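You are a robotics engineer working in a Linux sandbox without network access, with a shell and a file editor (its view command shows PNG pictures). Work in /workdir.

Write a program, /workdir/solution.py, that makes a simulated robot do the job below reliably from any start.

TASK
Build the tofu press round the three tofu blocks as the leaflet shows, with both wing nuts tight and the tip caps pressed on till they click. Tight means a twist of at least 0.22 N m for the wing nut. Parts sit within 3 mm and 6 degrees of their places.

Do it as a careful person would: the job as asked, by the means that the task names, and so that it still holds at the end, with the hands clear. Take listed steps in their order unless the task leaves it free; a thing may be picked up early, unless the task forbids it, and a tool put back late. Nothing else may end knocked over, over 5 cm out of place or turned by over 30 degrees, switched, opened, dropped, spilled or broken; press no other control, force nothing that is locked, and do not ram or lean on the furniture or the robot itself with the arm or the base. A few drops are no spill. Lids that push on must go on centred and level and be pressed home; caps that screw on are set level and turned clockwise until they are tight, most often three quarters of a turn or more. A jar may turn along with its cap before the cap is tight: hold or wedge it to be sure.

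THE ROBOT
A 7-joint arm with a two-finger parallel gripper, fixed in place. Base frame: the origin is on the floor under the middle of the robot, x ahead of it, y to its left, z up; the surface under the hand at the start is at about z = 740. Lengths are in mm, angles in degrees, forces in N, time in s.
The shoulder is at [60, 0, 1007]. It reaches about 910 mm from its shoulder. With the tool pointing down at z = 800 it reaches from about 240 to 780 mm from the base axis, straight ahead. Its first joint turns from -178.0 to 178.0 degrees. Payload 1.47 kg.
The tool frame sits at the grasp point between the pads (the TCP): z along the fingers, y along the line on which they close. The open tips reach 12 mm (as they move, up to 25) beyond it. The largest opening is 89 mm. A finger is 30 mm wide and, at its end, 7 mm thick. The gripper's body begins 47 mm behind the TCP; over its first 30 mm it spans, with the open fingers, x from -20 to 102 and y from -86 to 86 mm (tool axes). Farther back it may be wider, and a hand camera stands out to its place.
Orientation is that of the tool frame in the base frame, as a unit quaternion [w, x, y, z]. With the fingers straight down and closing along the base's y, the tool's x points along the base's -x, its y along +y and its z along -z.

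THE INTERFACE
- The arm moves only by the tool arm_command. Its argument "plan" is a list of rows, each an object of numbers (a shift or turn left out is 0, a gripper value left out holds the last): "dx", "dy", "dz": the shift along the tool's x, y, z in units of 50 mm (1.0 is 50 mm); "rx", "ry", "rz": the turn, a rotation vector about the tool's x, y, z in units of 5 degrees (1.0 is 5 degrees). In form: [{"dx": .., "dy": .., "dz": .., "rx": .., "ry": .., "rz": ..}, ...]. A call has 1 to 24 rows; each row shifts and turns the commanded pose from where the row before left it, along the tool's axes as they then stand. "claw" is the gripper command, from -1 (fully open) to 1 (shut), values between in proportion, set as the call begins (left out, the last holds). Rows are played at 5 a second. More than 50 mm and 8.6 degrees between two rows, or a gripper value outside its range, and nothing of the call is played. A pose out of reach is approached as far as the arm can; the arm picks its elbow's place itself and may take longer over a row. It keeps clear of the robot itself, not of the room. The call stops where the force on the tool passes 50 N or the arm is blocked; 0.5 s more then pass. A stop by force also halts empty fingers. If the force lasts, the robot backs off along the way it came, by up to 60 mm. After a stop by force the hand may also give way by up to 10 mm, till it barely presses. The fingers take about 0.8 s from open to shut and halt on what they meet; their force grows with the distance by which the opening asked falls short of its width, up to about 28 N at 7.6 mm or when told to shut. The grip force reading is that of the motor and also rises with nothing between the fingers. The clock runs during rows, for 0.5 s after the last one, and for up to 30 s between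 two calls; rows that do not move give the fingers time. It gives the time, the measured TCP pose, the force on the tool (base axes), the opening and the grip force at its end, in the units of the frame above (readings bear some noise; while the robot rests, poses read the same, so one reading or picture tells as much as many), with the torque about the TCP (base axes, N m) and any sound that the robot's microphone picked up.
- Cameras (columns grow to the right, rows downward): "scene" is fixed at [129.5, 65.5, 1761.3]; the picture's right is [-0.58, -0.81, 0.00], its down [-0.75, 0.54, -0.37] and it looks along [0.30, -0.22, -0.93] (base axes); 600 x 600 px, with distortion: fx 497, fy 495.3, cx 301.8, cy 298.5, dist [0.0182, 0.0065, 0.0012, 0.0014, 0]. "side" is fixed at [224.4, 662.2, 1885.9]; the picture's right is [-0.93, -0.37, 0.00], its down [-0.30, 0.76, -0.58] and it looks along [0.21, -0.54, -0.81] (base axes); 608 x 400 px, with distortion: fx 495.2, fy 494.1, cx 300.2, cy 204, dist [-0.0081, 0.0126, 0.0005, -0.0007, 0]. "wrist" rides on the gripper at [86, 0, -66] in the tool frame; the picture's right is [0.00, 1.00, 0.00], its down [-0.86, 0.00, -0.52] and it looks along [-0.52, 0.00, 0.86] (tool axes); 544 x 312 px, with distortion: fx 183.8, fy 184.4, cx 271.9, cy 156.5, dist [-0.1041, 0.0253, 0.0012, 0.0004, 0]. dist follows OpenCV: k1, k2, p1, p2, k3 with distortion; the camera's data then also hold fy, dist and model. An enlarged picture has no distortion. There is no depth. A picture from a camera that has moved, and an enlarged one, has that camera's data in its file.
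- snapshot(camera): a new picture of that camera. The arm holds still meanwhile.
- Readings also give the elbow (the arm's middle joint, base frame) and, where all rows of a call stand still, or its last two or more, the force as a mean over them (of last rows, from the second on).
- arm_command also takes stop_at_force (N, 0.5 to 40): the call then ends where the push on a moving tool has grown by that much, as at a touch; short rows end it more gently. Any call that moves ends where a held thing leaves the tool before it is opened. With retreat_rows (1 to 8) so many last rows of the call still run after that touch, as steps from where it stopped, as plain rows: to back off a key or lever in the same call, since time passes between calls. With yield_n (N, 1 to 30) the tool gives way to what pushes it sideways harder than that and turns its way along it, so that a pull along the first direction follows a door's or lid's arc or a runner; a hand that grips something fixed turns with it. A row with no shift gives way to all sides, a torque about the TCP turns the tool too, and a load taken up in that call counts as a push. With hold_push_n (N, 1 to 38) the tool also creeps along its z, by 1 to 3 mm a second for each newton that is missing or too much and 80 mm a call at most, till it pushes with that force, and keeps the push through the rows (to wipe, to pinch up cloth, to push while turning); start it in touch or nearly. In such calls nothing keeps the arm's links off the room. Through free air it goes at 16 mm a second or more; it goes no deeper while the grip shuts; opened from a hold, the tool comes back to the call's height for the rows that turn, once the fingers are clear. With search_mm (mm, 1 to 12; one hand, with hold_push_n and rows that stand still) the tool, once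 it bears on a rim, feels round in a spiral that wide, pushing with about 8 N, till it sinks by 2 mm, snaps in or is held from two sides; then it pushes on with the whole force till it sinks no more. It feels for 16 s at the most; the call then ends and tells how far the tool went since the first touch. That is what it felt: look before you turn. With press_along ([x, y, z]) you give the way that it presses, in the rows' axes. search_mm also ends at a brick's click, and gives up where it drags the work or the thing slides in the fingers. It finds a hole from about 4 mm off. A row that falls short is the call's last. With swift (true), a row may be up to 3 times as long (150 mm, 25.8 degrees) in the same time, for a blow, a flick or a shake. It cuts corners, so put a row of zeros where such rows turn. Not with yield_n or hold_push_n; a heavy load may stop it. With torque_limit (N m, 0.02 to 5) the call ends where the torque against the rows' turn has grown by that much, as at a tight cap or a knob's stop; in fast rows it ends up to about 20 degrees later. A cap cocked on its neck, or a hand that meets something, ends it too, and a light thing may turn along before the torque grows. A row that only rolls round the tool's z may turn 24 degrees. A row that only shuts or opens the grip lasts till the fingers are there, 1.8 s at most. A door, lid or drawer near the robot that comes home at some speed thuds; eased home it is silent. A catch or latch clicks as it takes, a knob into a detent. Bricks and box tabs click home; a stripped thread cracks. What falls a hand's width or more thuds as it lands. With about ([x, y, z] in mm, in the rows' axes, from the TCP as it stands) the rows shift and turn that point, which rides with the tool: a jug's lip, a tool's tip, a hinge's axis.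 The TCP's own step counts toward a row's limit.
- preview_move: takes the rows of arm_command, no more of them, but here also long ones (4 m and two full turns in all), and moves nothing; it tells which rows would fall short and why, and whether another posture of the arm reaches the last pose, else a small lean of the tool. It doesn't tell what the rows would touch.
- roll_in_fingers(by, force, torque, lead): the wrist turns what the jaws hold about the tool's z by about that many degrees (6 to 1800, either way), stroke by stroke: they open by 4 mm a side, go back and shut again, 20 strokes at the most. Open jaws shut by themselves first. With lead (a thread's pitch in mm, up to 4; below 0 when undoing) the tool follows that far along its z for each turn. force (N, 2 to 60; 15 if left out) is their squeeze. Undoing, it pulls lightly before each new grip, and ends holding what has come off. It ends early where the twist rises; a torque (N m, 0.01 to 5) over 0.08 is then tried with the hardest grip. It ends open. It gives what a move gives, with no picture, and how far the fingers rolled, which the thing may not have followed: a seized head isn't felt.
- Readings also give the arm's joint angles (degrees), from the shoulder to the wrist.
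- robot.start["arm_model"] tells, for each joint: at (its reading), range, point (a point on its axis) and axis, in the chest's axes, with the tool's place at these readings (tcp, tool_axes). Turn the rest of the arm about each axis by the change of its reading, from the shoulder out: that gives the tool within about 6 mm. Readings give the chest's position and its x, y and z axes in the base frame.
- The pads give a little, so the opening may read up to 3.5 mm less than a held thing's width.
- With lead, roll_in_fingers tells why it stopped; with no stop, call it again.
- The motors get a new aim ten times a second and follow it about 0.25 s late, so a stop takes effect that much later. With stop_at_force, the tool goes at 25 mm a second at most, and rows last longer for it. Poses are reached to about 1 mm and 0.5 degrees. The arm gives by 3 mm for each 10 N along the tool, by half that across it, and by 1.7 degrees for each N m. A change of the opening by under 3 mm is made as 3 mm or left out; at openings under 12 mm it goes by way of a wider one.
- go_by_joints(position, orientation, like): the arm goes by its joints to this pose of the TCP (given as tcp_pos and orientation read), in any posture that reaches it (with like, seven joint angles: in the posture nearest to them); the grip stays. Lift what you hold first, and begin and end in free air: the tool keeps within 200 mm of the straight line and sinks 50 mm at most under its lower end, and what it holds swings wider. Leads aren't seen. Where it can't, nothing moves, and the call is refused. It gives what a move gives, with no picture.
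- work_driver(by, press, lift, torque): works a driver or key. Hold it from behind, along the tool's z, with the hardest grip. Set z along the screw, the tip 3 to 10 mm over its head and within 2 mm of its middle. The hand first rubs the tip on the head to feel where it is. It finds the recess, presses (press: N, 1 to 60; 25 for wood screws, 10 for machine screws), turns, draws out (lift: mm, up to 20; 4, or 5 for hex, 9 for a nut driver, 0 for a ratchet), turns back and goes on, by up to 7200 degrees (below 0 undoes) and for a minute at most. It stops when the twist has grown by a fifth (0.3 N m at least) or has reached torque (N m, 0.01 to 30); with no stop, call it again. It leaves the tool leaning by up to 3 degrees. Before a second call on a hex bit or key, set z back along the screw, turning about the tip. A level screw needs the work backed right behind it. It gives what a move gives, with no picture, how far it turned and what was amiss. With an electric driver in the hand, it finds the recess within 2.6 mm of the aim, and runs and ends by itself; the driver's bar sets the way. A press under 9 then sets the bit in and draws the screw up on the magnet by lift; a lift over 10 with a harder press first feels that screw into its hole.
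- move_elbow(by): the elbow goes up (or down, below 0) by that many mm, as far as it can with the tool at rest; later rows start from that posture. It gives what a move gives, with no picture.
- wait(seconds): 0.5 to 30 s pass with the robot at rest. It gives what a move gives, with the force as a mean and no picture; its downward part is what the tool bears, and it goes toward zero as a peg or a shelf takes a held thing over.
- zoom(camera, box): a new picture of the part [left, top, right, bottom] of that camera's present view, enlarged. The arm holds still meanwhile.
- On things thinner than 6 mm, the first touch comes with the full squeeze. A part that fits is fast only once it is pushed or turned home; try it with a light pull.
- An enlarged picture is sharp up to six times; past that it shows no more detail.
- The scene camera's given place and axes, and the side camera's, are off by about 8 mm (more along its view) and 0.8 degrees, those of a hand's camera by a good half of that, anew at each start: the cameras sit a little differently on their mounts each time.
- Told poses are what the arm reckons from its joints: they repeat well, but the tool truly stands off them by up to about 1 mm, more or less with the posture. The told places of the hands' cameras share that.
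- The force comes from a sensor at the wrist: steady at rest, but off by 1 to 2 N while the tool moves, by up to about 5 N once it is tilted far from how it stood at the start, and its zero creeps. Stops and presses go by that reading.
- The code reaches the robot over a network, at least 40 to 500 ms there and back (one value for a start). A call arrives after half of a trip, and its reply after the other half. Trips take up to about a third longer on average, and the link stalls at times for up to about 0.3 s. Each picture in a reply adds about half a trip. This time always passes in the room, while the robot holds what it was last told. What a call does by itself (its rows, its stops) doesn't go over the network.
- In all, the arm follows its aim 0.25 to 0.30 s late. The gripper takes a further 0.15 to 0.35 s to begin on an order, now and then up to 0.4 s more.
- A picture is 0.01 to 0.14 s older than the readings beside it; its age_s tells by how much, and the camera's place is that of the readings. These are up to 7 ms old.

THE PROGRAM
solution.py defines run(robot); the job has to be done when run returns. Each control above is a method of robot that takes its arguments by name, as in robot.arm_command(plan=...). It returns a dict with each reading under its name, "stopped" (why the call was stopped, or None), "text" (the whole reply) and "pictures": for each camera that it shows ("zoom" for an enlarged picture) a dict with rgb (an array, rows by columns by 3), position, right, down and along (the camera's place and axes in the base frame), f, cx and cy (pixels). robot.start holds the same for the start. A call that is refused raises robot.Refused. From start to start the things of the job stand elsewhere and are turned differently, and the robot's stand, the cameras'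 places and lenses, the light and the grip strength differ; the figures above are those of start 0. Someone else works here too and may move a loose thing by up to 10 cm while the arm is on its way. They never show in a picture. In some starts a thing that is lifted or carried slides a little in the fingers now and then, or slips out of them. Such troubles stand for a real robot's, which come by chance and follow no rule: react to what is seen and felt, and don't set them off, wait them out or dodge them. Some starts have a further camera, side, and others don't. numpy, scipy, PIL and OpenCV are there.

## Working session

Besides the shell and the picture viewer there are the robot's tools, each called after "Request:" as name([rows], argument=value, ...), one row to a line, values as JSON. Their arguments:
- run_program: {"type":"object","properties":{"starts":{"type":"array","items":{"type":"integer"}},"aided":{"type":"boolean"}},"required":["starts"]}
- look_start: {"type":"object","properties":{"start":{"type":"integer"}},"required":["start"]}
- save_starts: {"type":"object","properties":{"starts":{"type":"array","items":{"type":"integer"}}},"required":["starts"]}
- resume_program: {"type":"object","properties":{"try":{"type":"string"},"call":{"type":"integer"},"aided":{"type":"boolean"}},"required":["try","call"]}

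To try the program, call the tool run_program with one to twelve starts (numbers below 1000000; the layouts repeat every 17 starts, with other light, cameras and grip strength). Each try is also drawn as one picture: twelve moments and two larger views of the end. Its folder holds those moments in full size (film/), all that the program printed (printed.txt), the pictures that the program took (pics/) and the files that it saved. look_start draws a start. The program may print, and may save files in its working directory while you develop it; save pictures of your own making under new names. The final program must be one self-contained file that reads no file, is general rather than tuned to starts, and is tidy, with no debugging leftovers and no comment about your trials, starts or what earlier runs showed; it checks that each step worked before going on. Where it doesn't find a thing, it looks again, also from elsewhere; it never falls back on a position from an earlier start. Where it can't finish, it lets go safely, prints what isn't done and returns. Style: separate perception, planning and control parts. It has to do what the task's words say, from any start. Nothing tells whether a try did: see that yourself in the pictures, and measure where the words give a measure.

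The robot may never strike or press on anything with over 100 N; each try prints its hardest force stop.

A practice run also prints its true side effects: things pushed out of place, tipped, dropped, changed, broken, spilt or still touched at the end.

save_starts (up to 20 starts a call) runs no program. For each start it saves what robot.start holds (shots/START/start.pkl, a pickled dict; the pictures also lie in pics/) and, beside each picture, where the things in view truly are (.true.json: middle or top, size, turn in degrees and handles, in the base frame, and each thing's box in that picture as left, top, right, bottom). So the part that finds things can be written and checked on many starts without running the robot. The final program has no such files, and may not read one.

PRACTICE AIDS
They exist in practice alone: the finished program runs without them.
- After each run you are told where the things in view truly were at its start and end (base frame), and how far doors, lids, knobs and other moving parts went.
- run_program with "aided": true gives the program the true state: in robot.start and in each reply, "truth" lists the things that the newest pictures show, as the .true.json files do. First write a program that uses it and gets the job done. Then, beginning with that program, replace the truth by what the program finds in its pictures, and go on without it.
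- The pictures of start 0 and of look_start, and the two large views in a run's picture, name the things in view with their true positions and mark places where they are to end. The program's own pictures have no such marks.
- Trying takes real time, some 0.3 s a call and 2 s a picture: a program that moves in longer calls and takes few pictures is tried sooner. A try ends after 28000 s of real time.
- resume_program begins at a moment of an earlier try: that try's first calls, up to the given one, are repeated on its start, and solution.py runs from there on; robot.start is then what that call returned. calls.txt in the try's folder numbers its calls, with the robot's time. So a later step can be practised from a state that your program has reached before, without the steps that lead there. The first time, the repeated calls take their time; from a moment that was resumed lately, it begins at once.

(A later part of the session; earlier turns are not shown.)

```bash
cd /workdir && ls && wc -l src/*.py && cat src/h_search.py
```

```text
data
fallback_solution.py
pics
runs
shots
solution.py
src
start0
tools
   256 src/a_geometry.py
   276 src/b_parts.py
   162 src/c_fit.py
   279 src/d_detect.py
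   291 src/e_plan.py
   235 src/f_grasp.py
   225 src/g_control.py
   240 src/h_search.py
   230 src/i_hands.py
   163 src/j_job.py
  2357 total
from g_control import *  # BUILD-DROP

# ======================================================================================
# The job: looking for things
# ======================================================================================


def drum(centre, radius, heights):
    return np.array([centre + turn(Z, angle) @ [radius, 0, height] for angle in range(0, 360, 30) for height in heights])


class Scout:
    """Takes the wrist camera round and keeps the world up to date."""

    OVERVIEW_HEIGHT, PATCH_RADIUS = 470.0, 230.0

    def __init__(self, arm, world):
        self.arm, self.world, self.camera = arm, world, Camera(arm)

    def _bearing(self, point):
        return heading(self.world.kinematics.outward(point))

    def _view_from(self, tool, points, tiles):
        """A list with the view from a pose; it is empty if the hand can't get there."""
        try:
            if tool is None:
                return []
            self.arm.travel(self.world, tool)
        except Setback:
            return []
        if self.arm.opening < WIDEST - 5:
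            self.arm.grip(WIDEST)
        self.arm.rest()
        view = self.camera.view(points, tiles)
        view.screens += [(shape, frame) for shape, frame in self.world.fixtures if shape is LEAFLET.shape]
        return [view]

    def _views_round(self, target, distance, directions, points, tiles, subject=None):
        views = []
        for direction in directions:
            used = [view.camera[:3, 3] - target for view in views]
            views += self._view_from(plan_view(self.world, target, distance, direction, unlike=used, subject=subject),
                                     points, tiles)
        return views

    def _overview(self, bearing, aside=0):
        reach, pitch = (400, 27) if aside else (460, 45)
        position = self.world.kinematics.shoulder * [1, 1, 0] + turn(Z, bearing + aside) @ [reach, 0, self.world.table]
        tool = pose(position + self.OVERVIEW_HEIGHT * Z, pointing_down(bearing + aside / 2) @ turn(Y, pitch))
        return self._view_from(tool, None, 4)

    def _table(self, step, heights=(0,), radius=950):
        return self.world.spots(self.world.kinematics.shoulder, radius, step, heights)

    def _spot_base(self, bearing):
        """Looks in one direction after another till the base is in view."""
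        for aside in (0, 35, -35, 70, -70, 105, -105):
            for view in self._overview(bearing + aside):
                view.tint = mat_tint([view], self._table(10))
                for fit in find(BASE, [view], self._table(BASE.grain), play=3, least=FAIR):
                    eye = view.camera[:3, 3]
                    position = eye + (fit.frame[:3, 3] - eye) * (self.world.table - eye[2]) / (fit.frame[2, 3] - eye[2])
                    yield pose(position, turn(Z, heading(fit.frame[:3, 0])))

    def survey(self, bearing):
        """Finds the base, the camera's true mount, the mats, the leaflet and the parts."""
        world, camera = self.world, self.camera
        for world.base in self._spot_base(bearing):
            middle = world.base[:3, 3] + 50 * Z
            bearing = self._bearing(middle)
            overviews = [view for aside in (-28, 0, 28) for view in self._overview(bearing, aside)]
            outline, views = np.vstack([drum(middle, 150, [-45]), drum(middle, 115, [100])]), []
            for side, roll in ((-90, -150), (180, -75), (-90, 0), (90, 0), (180, 75), (90, 150)):
                views += self._view_from(plan_view(world, middle, 370, leaning(bearing + side, 31), (roll, 0.7 * roll)),
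                                         outline, 2)
            camera.align(views + overviews)
            fit, mount = calibrate(views + overviews, world.base)
            if fit.edges > FAIR:
                break
        else:
            raise Setback("the base of the press was not found")
        world.base, world.table = fit.frame, fit.frame[2, 3] - 0.4
        camera.mount, camera.tint = mount, mat_tint(overviews, self._table(10))
        for view in overviews:
            view.tint = camera.tint
        self._find_furniture(overviews)
        mats, views = sorted((frame for _, frame in world.mats), key=lambda frame: gap(frame, self.arm.tool)[0]), []
        for mat in mats:
            views += self._patch_views(mat[:3, 3])
            self._find_rack(mat, views[-3:])
        self._collect(views, [mat[:3, 3] for mat in mats], self.PATCH_RADIUS)
        self._collect(overviews, [world.kinematics.shoulder], 950)

    def _find_furniture(self, overviews):
        world = self.world
        for fit in find(LEAFLET, [overviews[len(overviews) // 2]], self._table(LEAFLET.grain, radius=1100), play=2):
            world.fixtures.append((LEAFLET.shape, judged(LEAFLET, fit.frame, overviews, (6, 4, 2, 1)).frame))
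        for view in overviews:
            view.screens += world.fixtures
        for fit in find(MAT, overviews, self._table(MAT.grain), 2, least=FAIR):
            position = (*fit.frame[:2, 3], world.table + MAT_THICKNESS / 2)
            world.mats.append((MAT.shape, pose(position, turn(Z, heading(fit.frame[:3, 0])))))

    def _find_rack(self, mat, views):
        rack = rack_shape()
        fit = max((fit_shape(rack, mat @ twin, views, (3, 2, 1, 0.6), (mat @ twin, stiffness(1, 0.1))) for twin in MAT.twins()),
                  key=lambda fit: fit.edges)
        if fit.edges > 0.15:
            self.world.fixtures.append((rack, fit.frame))

    def _collect(self, views, centres, radius):
        """Adds to the world the parts that the views show round some points and that it still lacks."""
        world = self.world
        for kind in sorted(LEAFLET_ORDER, key=lambda kind: -kind.radius):
            if views and world.missing(kind):
                spots = np.vstack([world.spots(centre, radius, kind.grain, kind.levels) for centre in centres])
                for fit in find(kind, views, spots, world.missing(kind), world.things() + world.fixtures[:1]):
                    world.parts.append(Part(kind, world.rested(kind, fit.frame)))

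    def _patch_views(self, centre, turned=0):
        """Looks over a patch of the table from three sides."""
        target = np.append(centre[:2], self.world.table + MAT_THICKNESS)
        sides = [leaning(self._bearing(target) + side + turned, 21) for side in (90, 180, -90)]
        return self._views_round(target, 470, sides, drum(target, self.PATCH_RADIUS, (0, 30)), 4)

    def _sightings(self, kind, centre, thorough):
        """Fits of a part round a point: lying as usual and then, if thorough, at any height and turned in any way."""
        world, views = self.world, self._patch_views(centre)
        known = world.things() + world.fixtures[:1]
        if views:
            yield from find(kind, views, world.spots(centre, self.PATCH_RADIUS, kind.grain, kind.levels), 1, known)
        if views and thorough:
            views += self._patch_views(centre, 45)
            for view in views:
                view.screens += world.things()
            coarse = max(kind.grain, kind.radius / 7)
            for ups, grain, radius in ((None, kind.grain, 200), (all_ups(kind), coarse, 150)):
                yield from find(kind, views, world.perches(centre, radius, grain, kind.radius), 2, known, least=FAIR, ups=ups, grain=grain)

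    def search(self, kind, near, place):
        """Looks for a missing part: at its place, round a point, on the press, and then farther and farther away."""
        world, base = self.world, self.world.base[:3, 3]
        part = Part(kind, self.examine(Part(kind, world.base @ place, place)) if world.over_base(pose(near)) else None)
        if part.frame is not None and self.inspect(part):
            return world.parts.append(part)
        patches = [patch for patch in self._table(260, radius=800) if abs(wrap(self._bearing(patch) - self._bearing(base))) < 85]
        patches.sort(key=lambda patch: np.linalg.norm(patch - near))
        for centre, thorough in [(near, True), (base, True)] + [(patch, False) for patch in patches]:
            for fit in self._sightings(kind, centre, thorough):
                part = Part(kind, fit.frame)
                if self.inspect(part):
                    return world.parts.append(part)
        raise Setback(f"the {kind.name} was not found")

    def _close_views(self, part, turned=0):
        kind, frame = part.kind, part.frame
        bearing, tilt = heading(frame[:3, 0]) + 50, 24
        if kind.round:
            bearing, tilt = (heading(frame[:3, 2]), 34) if abs(frame[2, 2]) < 0.5 else (self._bearing(frame[:3, 3]) + 90, 24)
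        points = drum(frame[:3, 3], kind.radius + 12, (-kind.radius / 3, kind.radius / 3))
        sides = [leaning(bearing + side + turned, tilt) for side in (0, 180)]
        views = self._views_round(frame[:3, 3], 165 + kind.radius, sides, points, 1, part)
        for view in views:
            view.screens += self._near(part)
        return views

    def _near(self, part):
        return [(shape, frame) for shape, frame in self.world.things(part) if gap(frame, part.frame)[0] < 170]

    def inspect(self, part):
        """Measures a loose part from close by. Returns the views, or None if it is not there."""
        for turned in (0, 80):
            views = self._close_views(part, turned)
            if views:
                fit = polished(part.kind, part.frame, views, self.world.table)
                if fit.score < SURE or part.kind.mismatch(fit.frame, part.frame) > 8:
                    spots = self.world.spots(part.frame[:3, 3], 20 + part.kind.radius / 2, part.kind.grain, part.kind.levels)
                    fit = max([fit] + find(part.kind, views, spots, 1, self._near(part)), key=lambda fit: fit.score)
                if fit.score > GOOD:
                    part.frame = self.world.rested(part.kind, fit.frame)
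                    return views
                if fit.score < FAIR / 2:
                    break
        return None

    def glance(self, part, views):
        """A last look from where the hand stands. Returns the part's pose, or None if it is no longer there."""
        kind = part.kind
        view = self.camera.view(apply(part.frame, kind.shape.corners * 1.2))
        view.screens += self._near(part)
        alone = judged(kind, part.frame, [view], (1.5, 1, 0.6), (part.frame, stiffness(0.2, 0.3)))
        if alone.edges < FAIR or kind.mismatch(alone.frame, part.frame) > 3:
            return None
        return self.world.rested(kind, fit_shape(kind.shape, part.frame, views + [view], (0.8, 0.5, 0.4),
                                                 (part.frame, stiffness(1, (0.03, 0.03, 1)))).frame)

    def held(self, part, load, proof):
        """Where a held part sits in the hand."""
        view = self.camera.view(apply(self.arm.tool @ load, part.kind.shape.corners * (1 + 12 / part.kind.radius)),
                                1 + 2 * (part.kind.radius > 50))
        return fit_in_hand(part.kind, load, view, proof)

    def check_base(self, part, load):
        """The base's pose as seen from where the hand stands with a part, or None if it is no longer there."""
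        world, press = self.world, self.world.press()
        view = self.camera.view(apply(world.base, BASE.shape.skin), 4)
        view.screens += [(part.kind.shape, view.tool @ load)]
        kept, *others = [fit_on_table(press, world.base @ pose(shift), [view]) for shift in grid((0, -5, 5), (0, -5, 5), [0])]
        whole = max([kept] + others, key=lambda fit: fit.edges + 0.06 * (fit is kept))
        view.screens += [(other.kind.shape, other.frame) for other in world.parts if other.place is not None]
        if view.shows(apply(world.base, BASE.shape.skin)).mean() < 0.1:
            return world.base
        fit = fit_on_table(BASE.shape, whole.frame, [view])
        return self._on_table(fit.frame) if fit.edges > FAIR and gap(fit.frame, world.base)[0] < 2.5 else None

    def _on_table(self, base):
        return pose((*base[:2, 3], self.world.base[2, 3]), turn(Z, heading(base[:3, 0])))

    def find_base_again(self):
        """Looks whether the press still stands where it stood, and follows it if not."""
        world = self.world
        for turned in (0, 45):
            views = self._patch_views(world.base[:3, 3], turned)
            fit = views and follow(world.press(), world.base, views, 120, range(-30, 31, 2))
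            if fit and fit.edges > FAIR:
                return world.set_base(self._on_table(fit.frame))
        raise Setback("the base of the press was not found")

    def examine(self, part):
        """The pose of a part that has been put in its place or above it, or None if it is not seen there."""
        kind, seat = part.kind, pose((self.world.base @ part.place)[:3, 3], part.frame[:3, :3])
        starts = [shifted(seat, height * Z) @ pose(rotation=turn(Z, angle))
                  for height in np.arange(0, max(kind.slides) + 9, 3) for angle in range(0, 180, 20 if kind is NUT else 180)]
        for turned in (0, 80, 40):
            views = self._close_views(part, turned)
            fit = max((fit_shape(kind.shape, start, views, (2, 1.5, 1, 0.6, 0.4), (start, stiffness(0.5, (0.5, 0.5, 5))), 0.1)
                       for start in starts), key=lambda fit: fit.edges)
            if fit.edges > FAIR:
                return kind.righted(fit.frame)
        return None
```

```bash
cd /workdir && cat src/d_detect.py
```

```text
from c_fit import *  # BUILD-DROP

# ======================================================================================
# Perception: finding things
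# ======================================================================================

FAIR, GOOD, SURE = 0.23, 0.36, 0.48

# Ranges of redness, yellowness and brightness, and how much a colour stands out from what lies round it.
COLOURS = {
    "mat": ((-0.08, -0.08, -0.55), (0.06, 0.06, 0.7), 0.6),
    "paper": ((0.07, 0.07, -0.8), (0.27, 0.27, 1.2), 0.2),
    "slate": ((-0.02, -0.1, -1.6), (0.16, 0.14, -0.5), 0.3),
    "steel": ((0.08, 0.03, -0.8), (0.22, 0.22, 1.2), 0.4),
    "white": ((0.09, 0.08, -0.15), (0.22, 0.22, 1.2), 0.6),
    "cream": ((0.13, 0.2, -1.1), (0.33, 0.44, 0.9), 0.6),
    "wood": ((0.32, 0.38, -1.7), (0.75, 1.0, 0.7), 0.1),
    "dark wood": ((0.27, 0.08, -2.3), (0.85, 0.65, -0.5), 0.2),
    "brass": ((0.15, 0.8, -2.0), (0.8, 3.5, 1.2), 0.5),
    "black": ((-0.1, -0.15, -4.0), (0.24, 0.18, -0.85), 0.6),
}


def likeness(view, pixels, colour):
    """How much the picture has a colour at these pixels, from 0 to 1."""
    low, high, _ = COLOURS[colour]
    values = view.colours(pixels)
    beyond = np.maximum(np.maximum(low - values, values - high), 0) / (0.05 + 0.1 * np.abs(values) + [0, 0, 0.15])
    return np.exp(-(beyond ** 2).sum(-1))


def mat_tint(views, points):
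    """The colour of the pale blue mats, which is the reference for all others."""
    values = np.vstack([view.colours(view.project(points[view.shows(points)])[0]) + view.tint for view in views])
    values = values[values[:, 2] > np.median(values[:, 2])]
    warmth = values[:, 0] + values[:, 1]
    return np.median(values[warmth < np.percentile(warmth, 2) + 0.12], 0)


def edge_maps(view, pixels):
    """How clear an edge is in each of 8 directions, shrunk so that so many pixels become two."""
    shrink = 2.0 ** (-max(0, round(2 * np.log2(pixels / 2))) / 2)
    if shrink not in view.cache:
        tone = view.tone
        if shrink < 1:
            tone = cv2.resize(cv2.GaussianBlur(tone, (0, 0), 0.6 / shrink), None, fx=shrink, fy=shrink)
        across, down = (cv2.Sobel(tone, -1, *order) / 8 for order in ((1, 0), (0, 1)))
        xx, xy, yy = (np.einsum("ijk,ijk->ij", a, b) / 3 for a, b in ((across, across), (across, down), (down, down)))
        angles = (np.pi * np.arange(8) / 8).astype(np.float32)
        slopes = [np.sqrt(np.abs(c * c * xx + 2 * c * s * xy + s * s * yy)) for c, s in zip(np.cos(angles), np.sin(angles))]
        clear = (np.maximum(slopes[i] - slopes[i - 4] - 0.8, 0) for i in range(8))
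        maps = view.cache[shrink] = np.array([np.uint8(255 * c / (c + EdgeMatch.HALF_CONTRAST)) for c in clear])
        maps[:, [0, -1]] = maps[:, :, [0, -1]] = 0
    return view.cache[shrink], shrink


def edge_scores(shape, views, positions, rotation, step):
    """How well the edges of a shape, turned so, are borne out at each of some nearby positions."""
    middle = pose(positions.mean(0), rotation)
    total = np.zeros(len(positions))
    for view in views:
        camera = view.camera
        points, tangents, _, weights, _ = shape.seen_from(apply(inverse(middle), camera[:3, 3]))
        pick = np.searchsorted(np.cumsum(weights), weights.sum() * (np.arange(90) + 0.5) / 90)
        points, tangents = points[pick] @ rotation.T, tangents[pick] @ rotation.T
        pixels, depth = view.project(middle[:3, 3] + points)
        along = view.project(middle[:3, 3] + points + 0.1 * tangents)[0] - pixels
        directions = np.round(np.arctan2(-along[:, 0], along[:, 1]) * 8 / np.pi).astype(int) % 8
        maps, shrink = edge_maps(view, step * view.focal / depth.mean())
        lens = np.array([[view.focal, 0, view.centre[0] + 0.5], [0, view.focal, view.centre[1] + 0.5], [0, 0, 1 / shrink]])
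        lens = lens @ camera[:3, :3].T
        u, v, w = np.float32(lens @ (positions - camera[:3, 3]).T)[:, :, None] + np.float32(lens @ points.T)[:, None]
        rows, columns = maps.shape[1:]
        index = np.clip(v / w, 0, rows - 1).astype(int) * columns + np.clip(u / w, 0, columns - 1).astype(int)
        total += maps.ravel()[index + directions * rows * columns].mean(1)
    return total / (255 * len(views))


def resting_rotations(kind, up, grain):
    """The rotations that have a direction of the part upward, in steps that suit its size."""
    level = abs(up[2]) == 1
    period = 180 if level or (kind.reversible and max(up) == 1) else 360
    count = 1 if level and kind.round else int(np.ceil(np.radians(period) * kind.radius / grain / 1.3))
    return [turn(Z, period * i / count) @ turn_between(up, Z) for i in range(count)]


def all_ups(kind):
    """Directions in a part that are spread over all sides, without those that are alike."""
    ups = list(kind.rests)
    for tilt, bearing in grid(range(0, 181, 5), range(0, 180, 180 if kind.round else 5)):
        up = leaning(bearing, tilt)
        if (kind.ups(up) @ np.transpose(ups)).max() < np.cos(np.radians(12)):
            ups.append(up)
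    return ups


def has_colour(kind, views, positions, rotation):
    """At which positions the views agree that something has the part's colour."""
    core = 0.8 * (kind.shape.corners @ rotation[:2].T).max(0).min()
    ring = np.array([core * turn(Z, a)[:, 0] for a in range(0, 360, 45)] + [0 * Z])
    shown = np.array([view.shows(positions) for view in views])
    agreeing = np.zeros(len(positions))
    for view, seen in zip(views, shown):
        agreeing[seen] += likeness(view, view.project(positions[seen, None] + ring)[0], kind.colour).mean(1) > 0.25
    return (agreeing >= min(2, len(views))) & (agreeing >= 0.6 * shown.sum(0))


def judged(kind, frame, views, reaches, prior=None, play=0.1):
    """The fit of a part that starts at a pose, with its colour and the gaps in its outline taken into account."""
    fit = fit_shape(kind.shape, frame, views, reaches, prior, play)
    colours, closed = [], []
    for view, match in zip(views, fit.matches):
        step = (match.normals * np.maximum(1.6 / match.scale, 2.2)[:, None])[match.outline]
        inside, outside = (likeness(view, match.pixels[match.outline] + side * step, kind.colour) for side in (-1, 1))
        colours += list((0.25 + 0.75 * inside) * (1 - COLOURS[kind.colour][2] * outside))
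        closed += list(np.minimum(match.support[match.outline] / 0.2, 1))
    shown = min(1.0, np.mean(sorted(match.share for match in fit.matches)[-2:]) / 0.7)
    fit.frame, fit.looks = kind.righted(fit.frame), float(shown * np.sqrt(np.mean(colours or 0)) * np.mean(closed or 0))
    return fit


def guesses(kind, views, spots, ups, grain):
    """Rough poses of a part that rests on one of the spots, the likeliest first."""
    found, coloured = [], {}
    for up in ups:
        rotations = resting_rotations(kind, up, grain)
        height = kind.below(rotations[0])
        if round(height / 3) not in coloured:
            coloured[round(height / 3)] = spots[has_colour(kind, views, spots + height * Z, rotations[0])]
        positions = coloured[round(height / 3)] + height * Z
        cells = np.unique(np.floor(positions[:, :2] / 130), axis=0, return_inverse=True)[1].ravel()
        for near in (positions[cells == cell] for cell in np.unique(cells)):
            seeing = sorted(views, key=lambda view: -round(view.shows(near).mean(), 1))
            seeing = seeing[:2] + [view for view in seeing[2:4] if view.shows(near).mean() > 0.8]
            for rotation in rotations:
                scores = edge_scores(kind.shape, seeing, near, rotation, grain)
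                for _ in range(3):
                    best = scores.argmax()
                    found.append((scores[best], pose(near[best], rotation)))
                    scores[np.linalg.norm(near - near[best], axis=1) < 3 * grain] = 0
    return [frame for score, frame in sorted(found, key=lambda item: -item[0]) if score > 0.1]


def merit(kind, fit, floor):
    """A fit's score, or 0 if the part would reach below the floor."""
    return fit.score * (fit.frame[2, 3] - kind.below(fit.frame) > floor)


def cap_right_way_round(frame, views):
    """A cap's pose with its ends told apart: the closed end is evenly bright and the bore is not."""
    facing = [unit(view.camera[:3, 3] - frame[:3, 3]) @ frame[:3, 2] for view in views]
    best = int(np.argmax([abs(f) * view.shows(frame[None, :3, 3])[0] for f, view in zip(facing, views)]))
    disc = np.array([[turn(Z, a) @ [r, 0, 8 * np.sign(facing[best])] for r in (2.5, 3, 3.5)] for a in range(0, 360, 15)])
    sectors = views[best].colours(views[best].project(apply(frame, disc))[0])[..., 2].reshape(8, -1).mean(1)
    return frame if (np.ptp(sectors) < 0.22) == (facing[best] > 0) else frame @ pose(rotation=turn(Y, 180))


def polished(kind, frame, views, floor, play=0.1):
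    """The best fit near a pose. Tilted starts get it out of false matches; lying flat is favoured."""
    value = functools.partial(merit, kind, floor=floor - 3 - 10 * play)
    best = judged(kind, frame, views, (2.5, 1.5, 1, 0.6), play=play)
    turns = [turn(axis, angle) for axis in (X, Y) for angle in (-15, 15)]
    for _ in range(3 if kind.places else 0):
        other = max((judged(kind, best.frame @ pose(rotation=rotation), views, (3, 2, 1.5, 1, 0.6), play=play)
                     for rotation in turns), key=value)
        if value(other) < value(best) + 0.005:
            break
        best = other
    frame = cap_right_way_round(best.frame, views) if kind is CAP else best.frame
    best = judged(kind, frame, views, (0.8, 0.5, 0.3), play=play)
    level = kind.levelled(best.frame)
    flat = judged(kind, level, views, (2.5, 1.5, 1, 0.6, 0.4, 0.3), (level, stiffness(10, (0.03, 0.03, 15))), play)
    best = flat if value(flat) > 0.94 * value(best) else best
    best.looks *= value(best) > 0
    return best


def find(kind, views, spots, count=1, known=(), play=0.15, least=GOOD, ups=None, grain=None):
    """Good fits of up to so many parts that rest on the spots, apart from the known things."""
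    ups, grain = ups or kind.rests + kind.leans, grain or kind.grain
    frames, fits, floor = guesses(kind, views, spots, ups, grain)[:900], [], spots[:, 2].min()

    def is_free(frame):
        things = list(known) + [(kind.shape, fit.frame) for fit in fits]
        return not any(overlap(kind.shape, frame, shape, place) for shape, place in things)

    for _ in range(count + 7):
        frames = list(itertools.dropwhile(lambda frame: not is_free(frame), frames))
        if not frames or sum(fit.score > SURE for fit in fits) >= count:
            break
        group, rest = [], []
        for frame in frames:
            if np.linalg.norm(frame[:3, 3] - frames[0][:3, 3]) > 5 * grain:
                rest.append(frame)
            elif len(group) < 8 and all(kind.mismatch(frame, other) > 1.4 * grain for other in group):
                group.append(frame)
        frames, reaches = rest, grain * np.array([0.8, 0.6, 0.4, 0.25])
        rough = max((judged(kind, frame, views, reaches, (frame, stiffness(grain + 5 * play, 15)), play)
                     for frame in group), key=lambda fit: merit(kind, fit, floor - 4 - 10 * play))
        fit = polished(kind, rough.frame, views, floor, play) if rough.score > least / 3 else rough
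        if fit.score > least and is_free(fit.frame):
            fits.append(fit)
    return sorted(fits, key=lambda fit: -fit.score)[:count]


def overlap(shape, frame, other, place):
    """Whether two things would stand in one another."""
    between = inverse(place) @ frame
    return any(b.touches(apply(into, np.vstack([a.skin, a.cores])), -3.0)
               for a, b, into in ((shape, other, between), (other, shape, inverse(between))))


def calibrate(views, frame):
    """Finds the base and the camera's true mount together, from views of the base from all sides."""
    steps = grid(np.arange(-20, 21, 2), np.arange(-20, 21, 2), np.arange(-36, 37, 4))
    singles = []
    for view in views:
        positions = frame[:3, 3] + steps @ turn_between(Z, view.camera[:3, 3] - frame[:3, 3]).T
        rotations = [turn(Z, angle) @ frame[:3, :3] for angle in np.arange(-3, 3.1, 1)]
        scores = np.array([edge_scores(BASE.shape, [view], positions, rotation, 2.2) for rotation in rotations])
        i, j = np.unravel_index(scores.argmax(), scores.shape)
        start = pose(positions[j], rotations[i])
        singles.append(fit_shape(BASE.shape, start, [view], (2, 1.5, 1, 0.6), (start, stiffness(10, 2))).frame)
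    mount = views[0].mount
    looks = [inverse(view.camera) @ single for view, single in zip(views, singles)]
    for reach in (None, None, None, 1.0, 0.7, 0.5, 0.4, 0.4):
        matrix, pull = np.diag([0, 0, 0, 1e8, 1e8, 0, 0, 0, 0, 0, 0, 0]) + 1e-3 * np.eye(12), np.zeros(12)
        pull[3:5] = 1e8 * np.cross(frame[:3, 2], Z)[:2]
        for view, look in zip(views, looks):
            match = EdgeMatch(BASE.shape, frame, view, reach or 1)
            offsets, trust = match.offsets, match.trust(reach / 2) if reach else match.weight
            if reach is None:
                seen = view.project(apply(view.camera @ look @ inverse(frame), match.points))[0]
                offsets = ((seen - match.pixels) * match.normals).sum(1) * match.scale
            rows = np.hstack([match.jacobian(frame[:3, 3]),
                              -match.jacobian(view.camera[:3, 3]) @ np.kron(np.eye(2), view.tool[:3, :3])])
            matrix += (rows.T * trust) @ rows
            pull += (rows.T * trust) @ offsets
        step = np.linalg.solve(matrix, pull)
        frame, mount = nudged(frame, step), nudged(mount, step[6:])
        for view in views:
            view.mount = mount
    return fit_shape(BASE.shape, frame, views, ()), mount


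def fit_on_table(shape, start, views):
    return fit_shape(shape, start, views, (2.5, 1.5, 1, 0.6, 0.4), (start, stiffness((1, 1, 0.01), (0.002, 0.002, 0.3))))


def follow(shape, frame, views, reach, angles):
    """The best fit of a shape that may have been shifted on the table by up to a reach, and turned by one of some angles."""
    positions, starts = frame[:3, 3] + grid(spaced(-reach, reach, 2.5), spaced(-reach, reach, 2.5), [0]), []
    for rotation in (turn(Z, angle) @ frame[:3, :3] for angle in angles):
        scores = edge_scores(shape, views, positions, rotation, 2.5)
        starts += [(scores[i], pose(positions[i], rotation)) for i in np.argsort(-scores)[:8]]
    starts.sort(key=lambda start: -start[0])
    return max((fit_on_table(shape, start, views) for _, start in starts[:12]), key=lambda fit: fit.edges)


def fit_in_hand(kind, load, view, proof):
    """The pose of a held part in the tool frame: as expected, unless another pose fits better by so much."""
    tool, shape = view.tool, kind.shape
    if kind is TOFU:
        shape = tofu_shape(np.where(np.abs(load[1, :3]) > 0.9, view.opening + 0.5, TOFU_SIZE))

    def fit_from(start, reaches, shift, tilt):
        return fit_shape(shape, tool @ start, [view], reaches, (tool @ start, stiffness(shift, tilt, tool[:3, :3])))

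    def slid_from(x, z, pitch):
        pivot = pose((0, 0, tip_depth(view.opening) - 5))
        start = pivot @ pose((x, 0, z), turn(Y, pitch)) @ inverse(pivot) @ load
        return fit_from(start, (3, 2.5, 2, 1.5, 1, 0.6, 0.4), (2, 0.3, 2), (0.1, 5, 0.1 + 2 * kind.on_post))

    kept = fit_from(load, (1.2, 0.8, 0.5, 0.4), (0.1, 0.3, 0.01), (0.03, 0.1, 0.05 + 2 * kind.on_post))
    slid = max((slid_from(0, z, 0) for z in (0, 4)), key=lambda fit: fit.edges)
    if max(kept.edges, slid.edges) < SURE:
        slid = max((slid_from(*start) for start in grid((-6, 0, 6), (0, 5, 10), (-20, -8, 0, 8, 20))), key=lambda fit: fit.edges)
    best = slid if slid.edges > kept.edges + proof else kept
    return Fit(inverse(tool) @ best.frame, best.edges)
```

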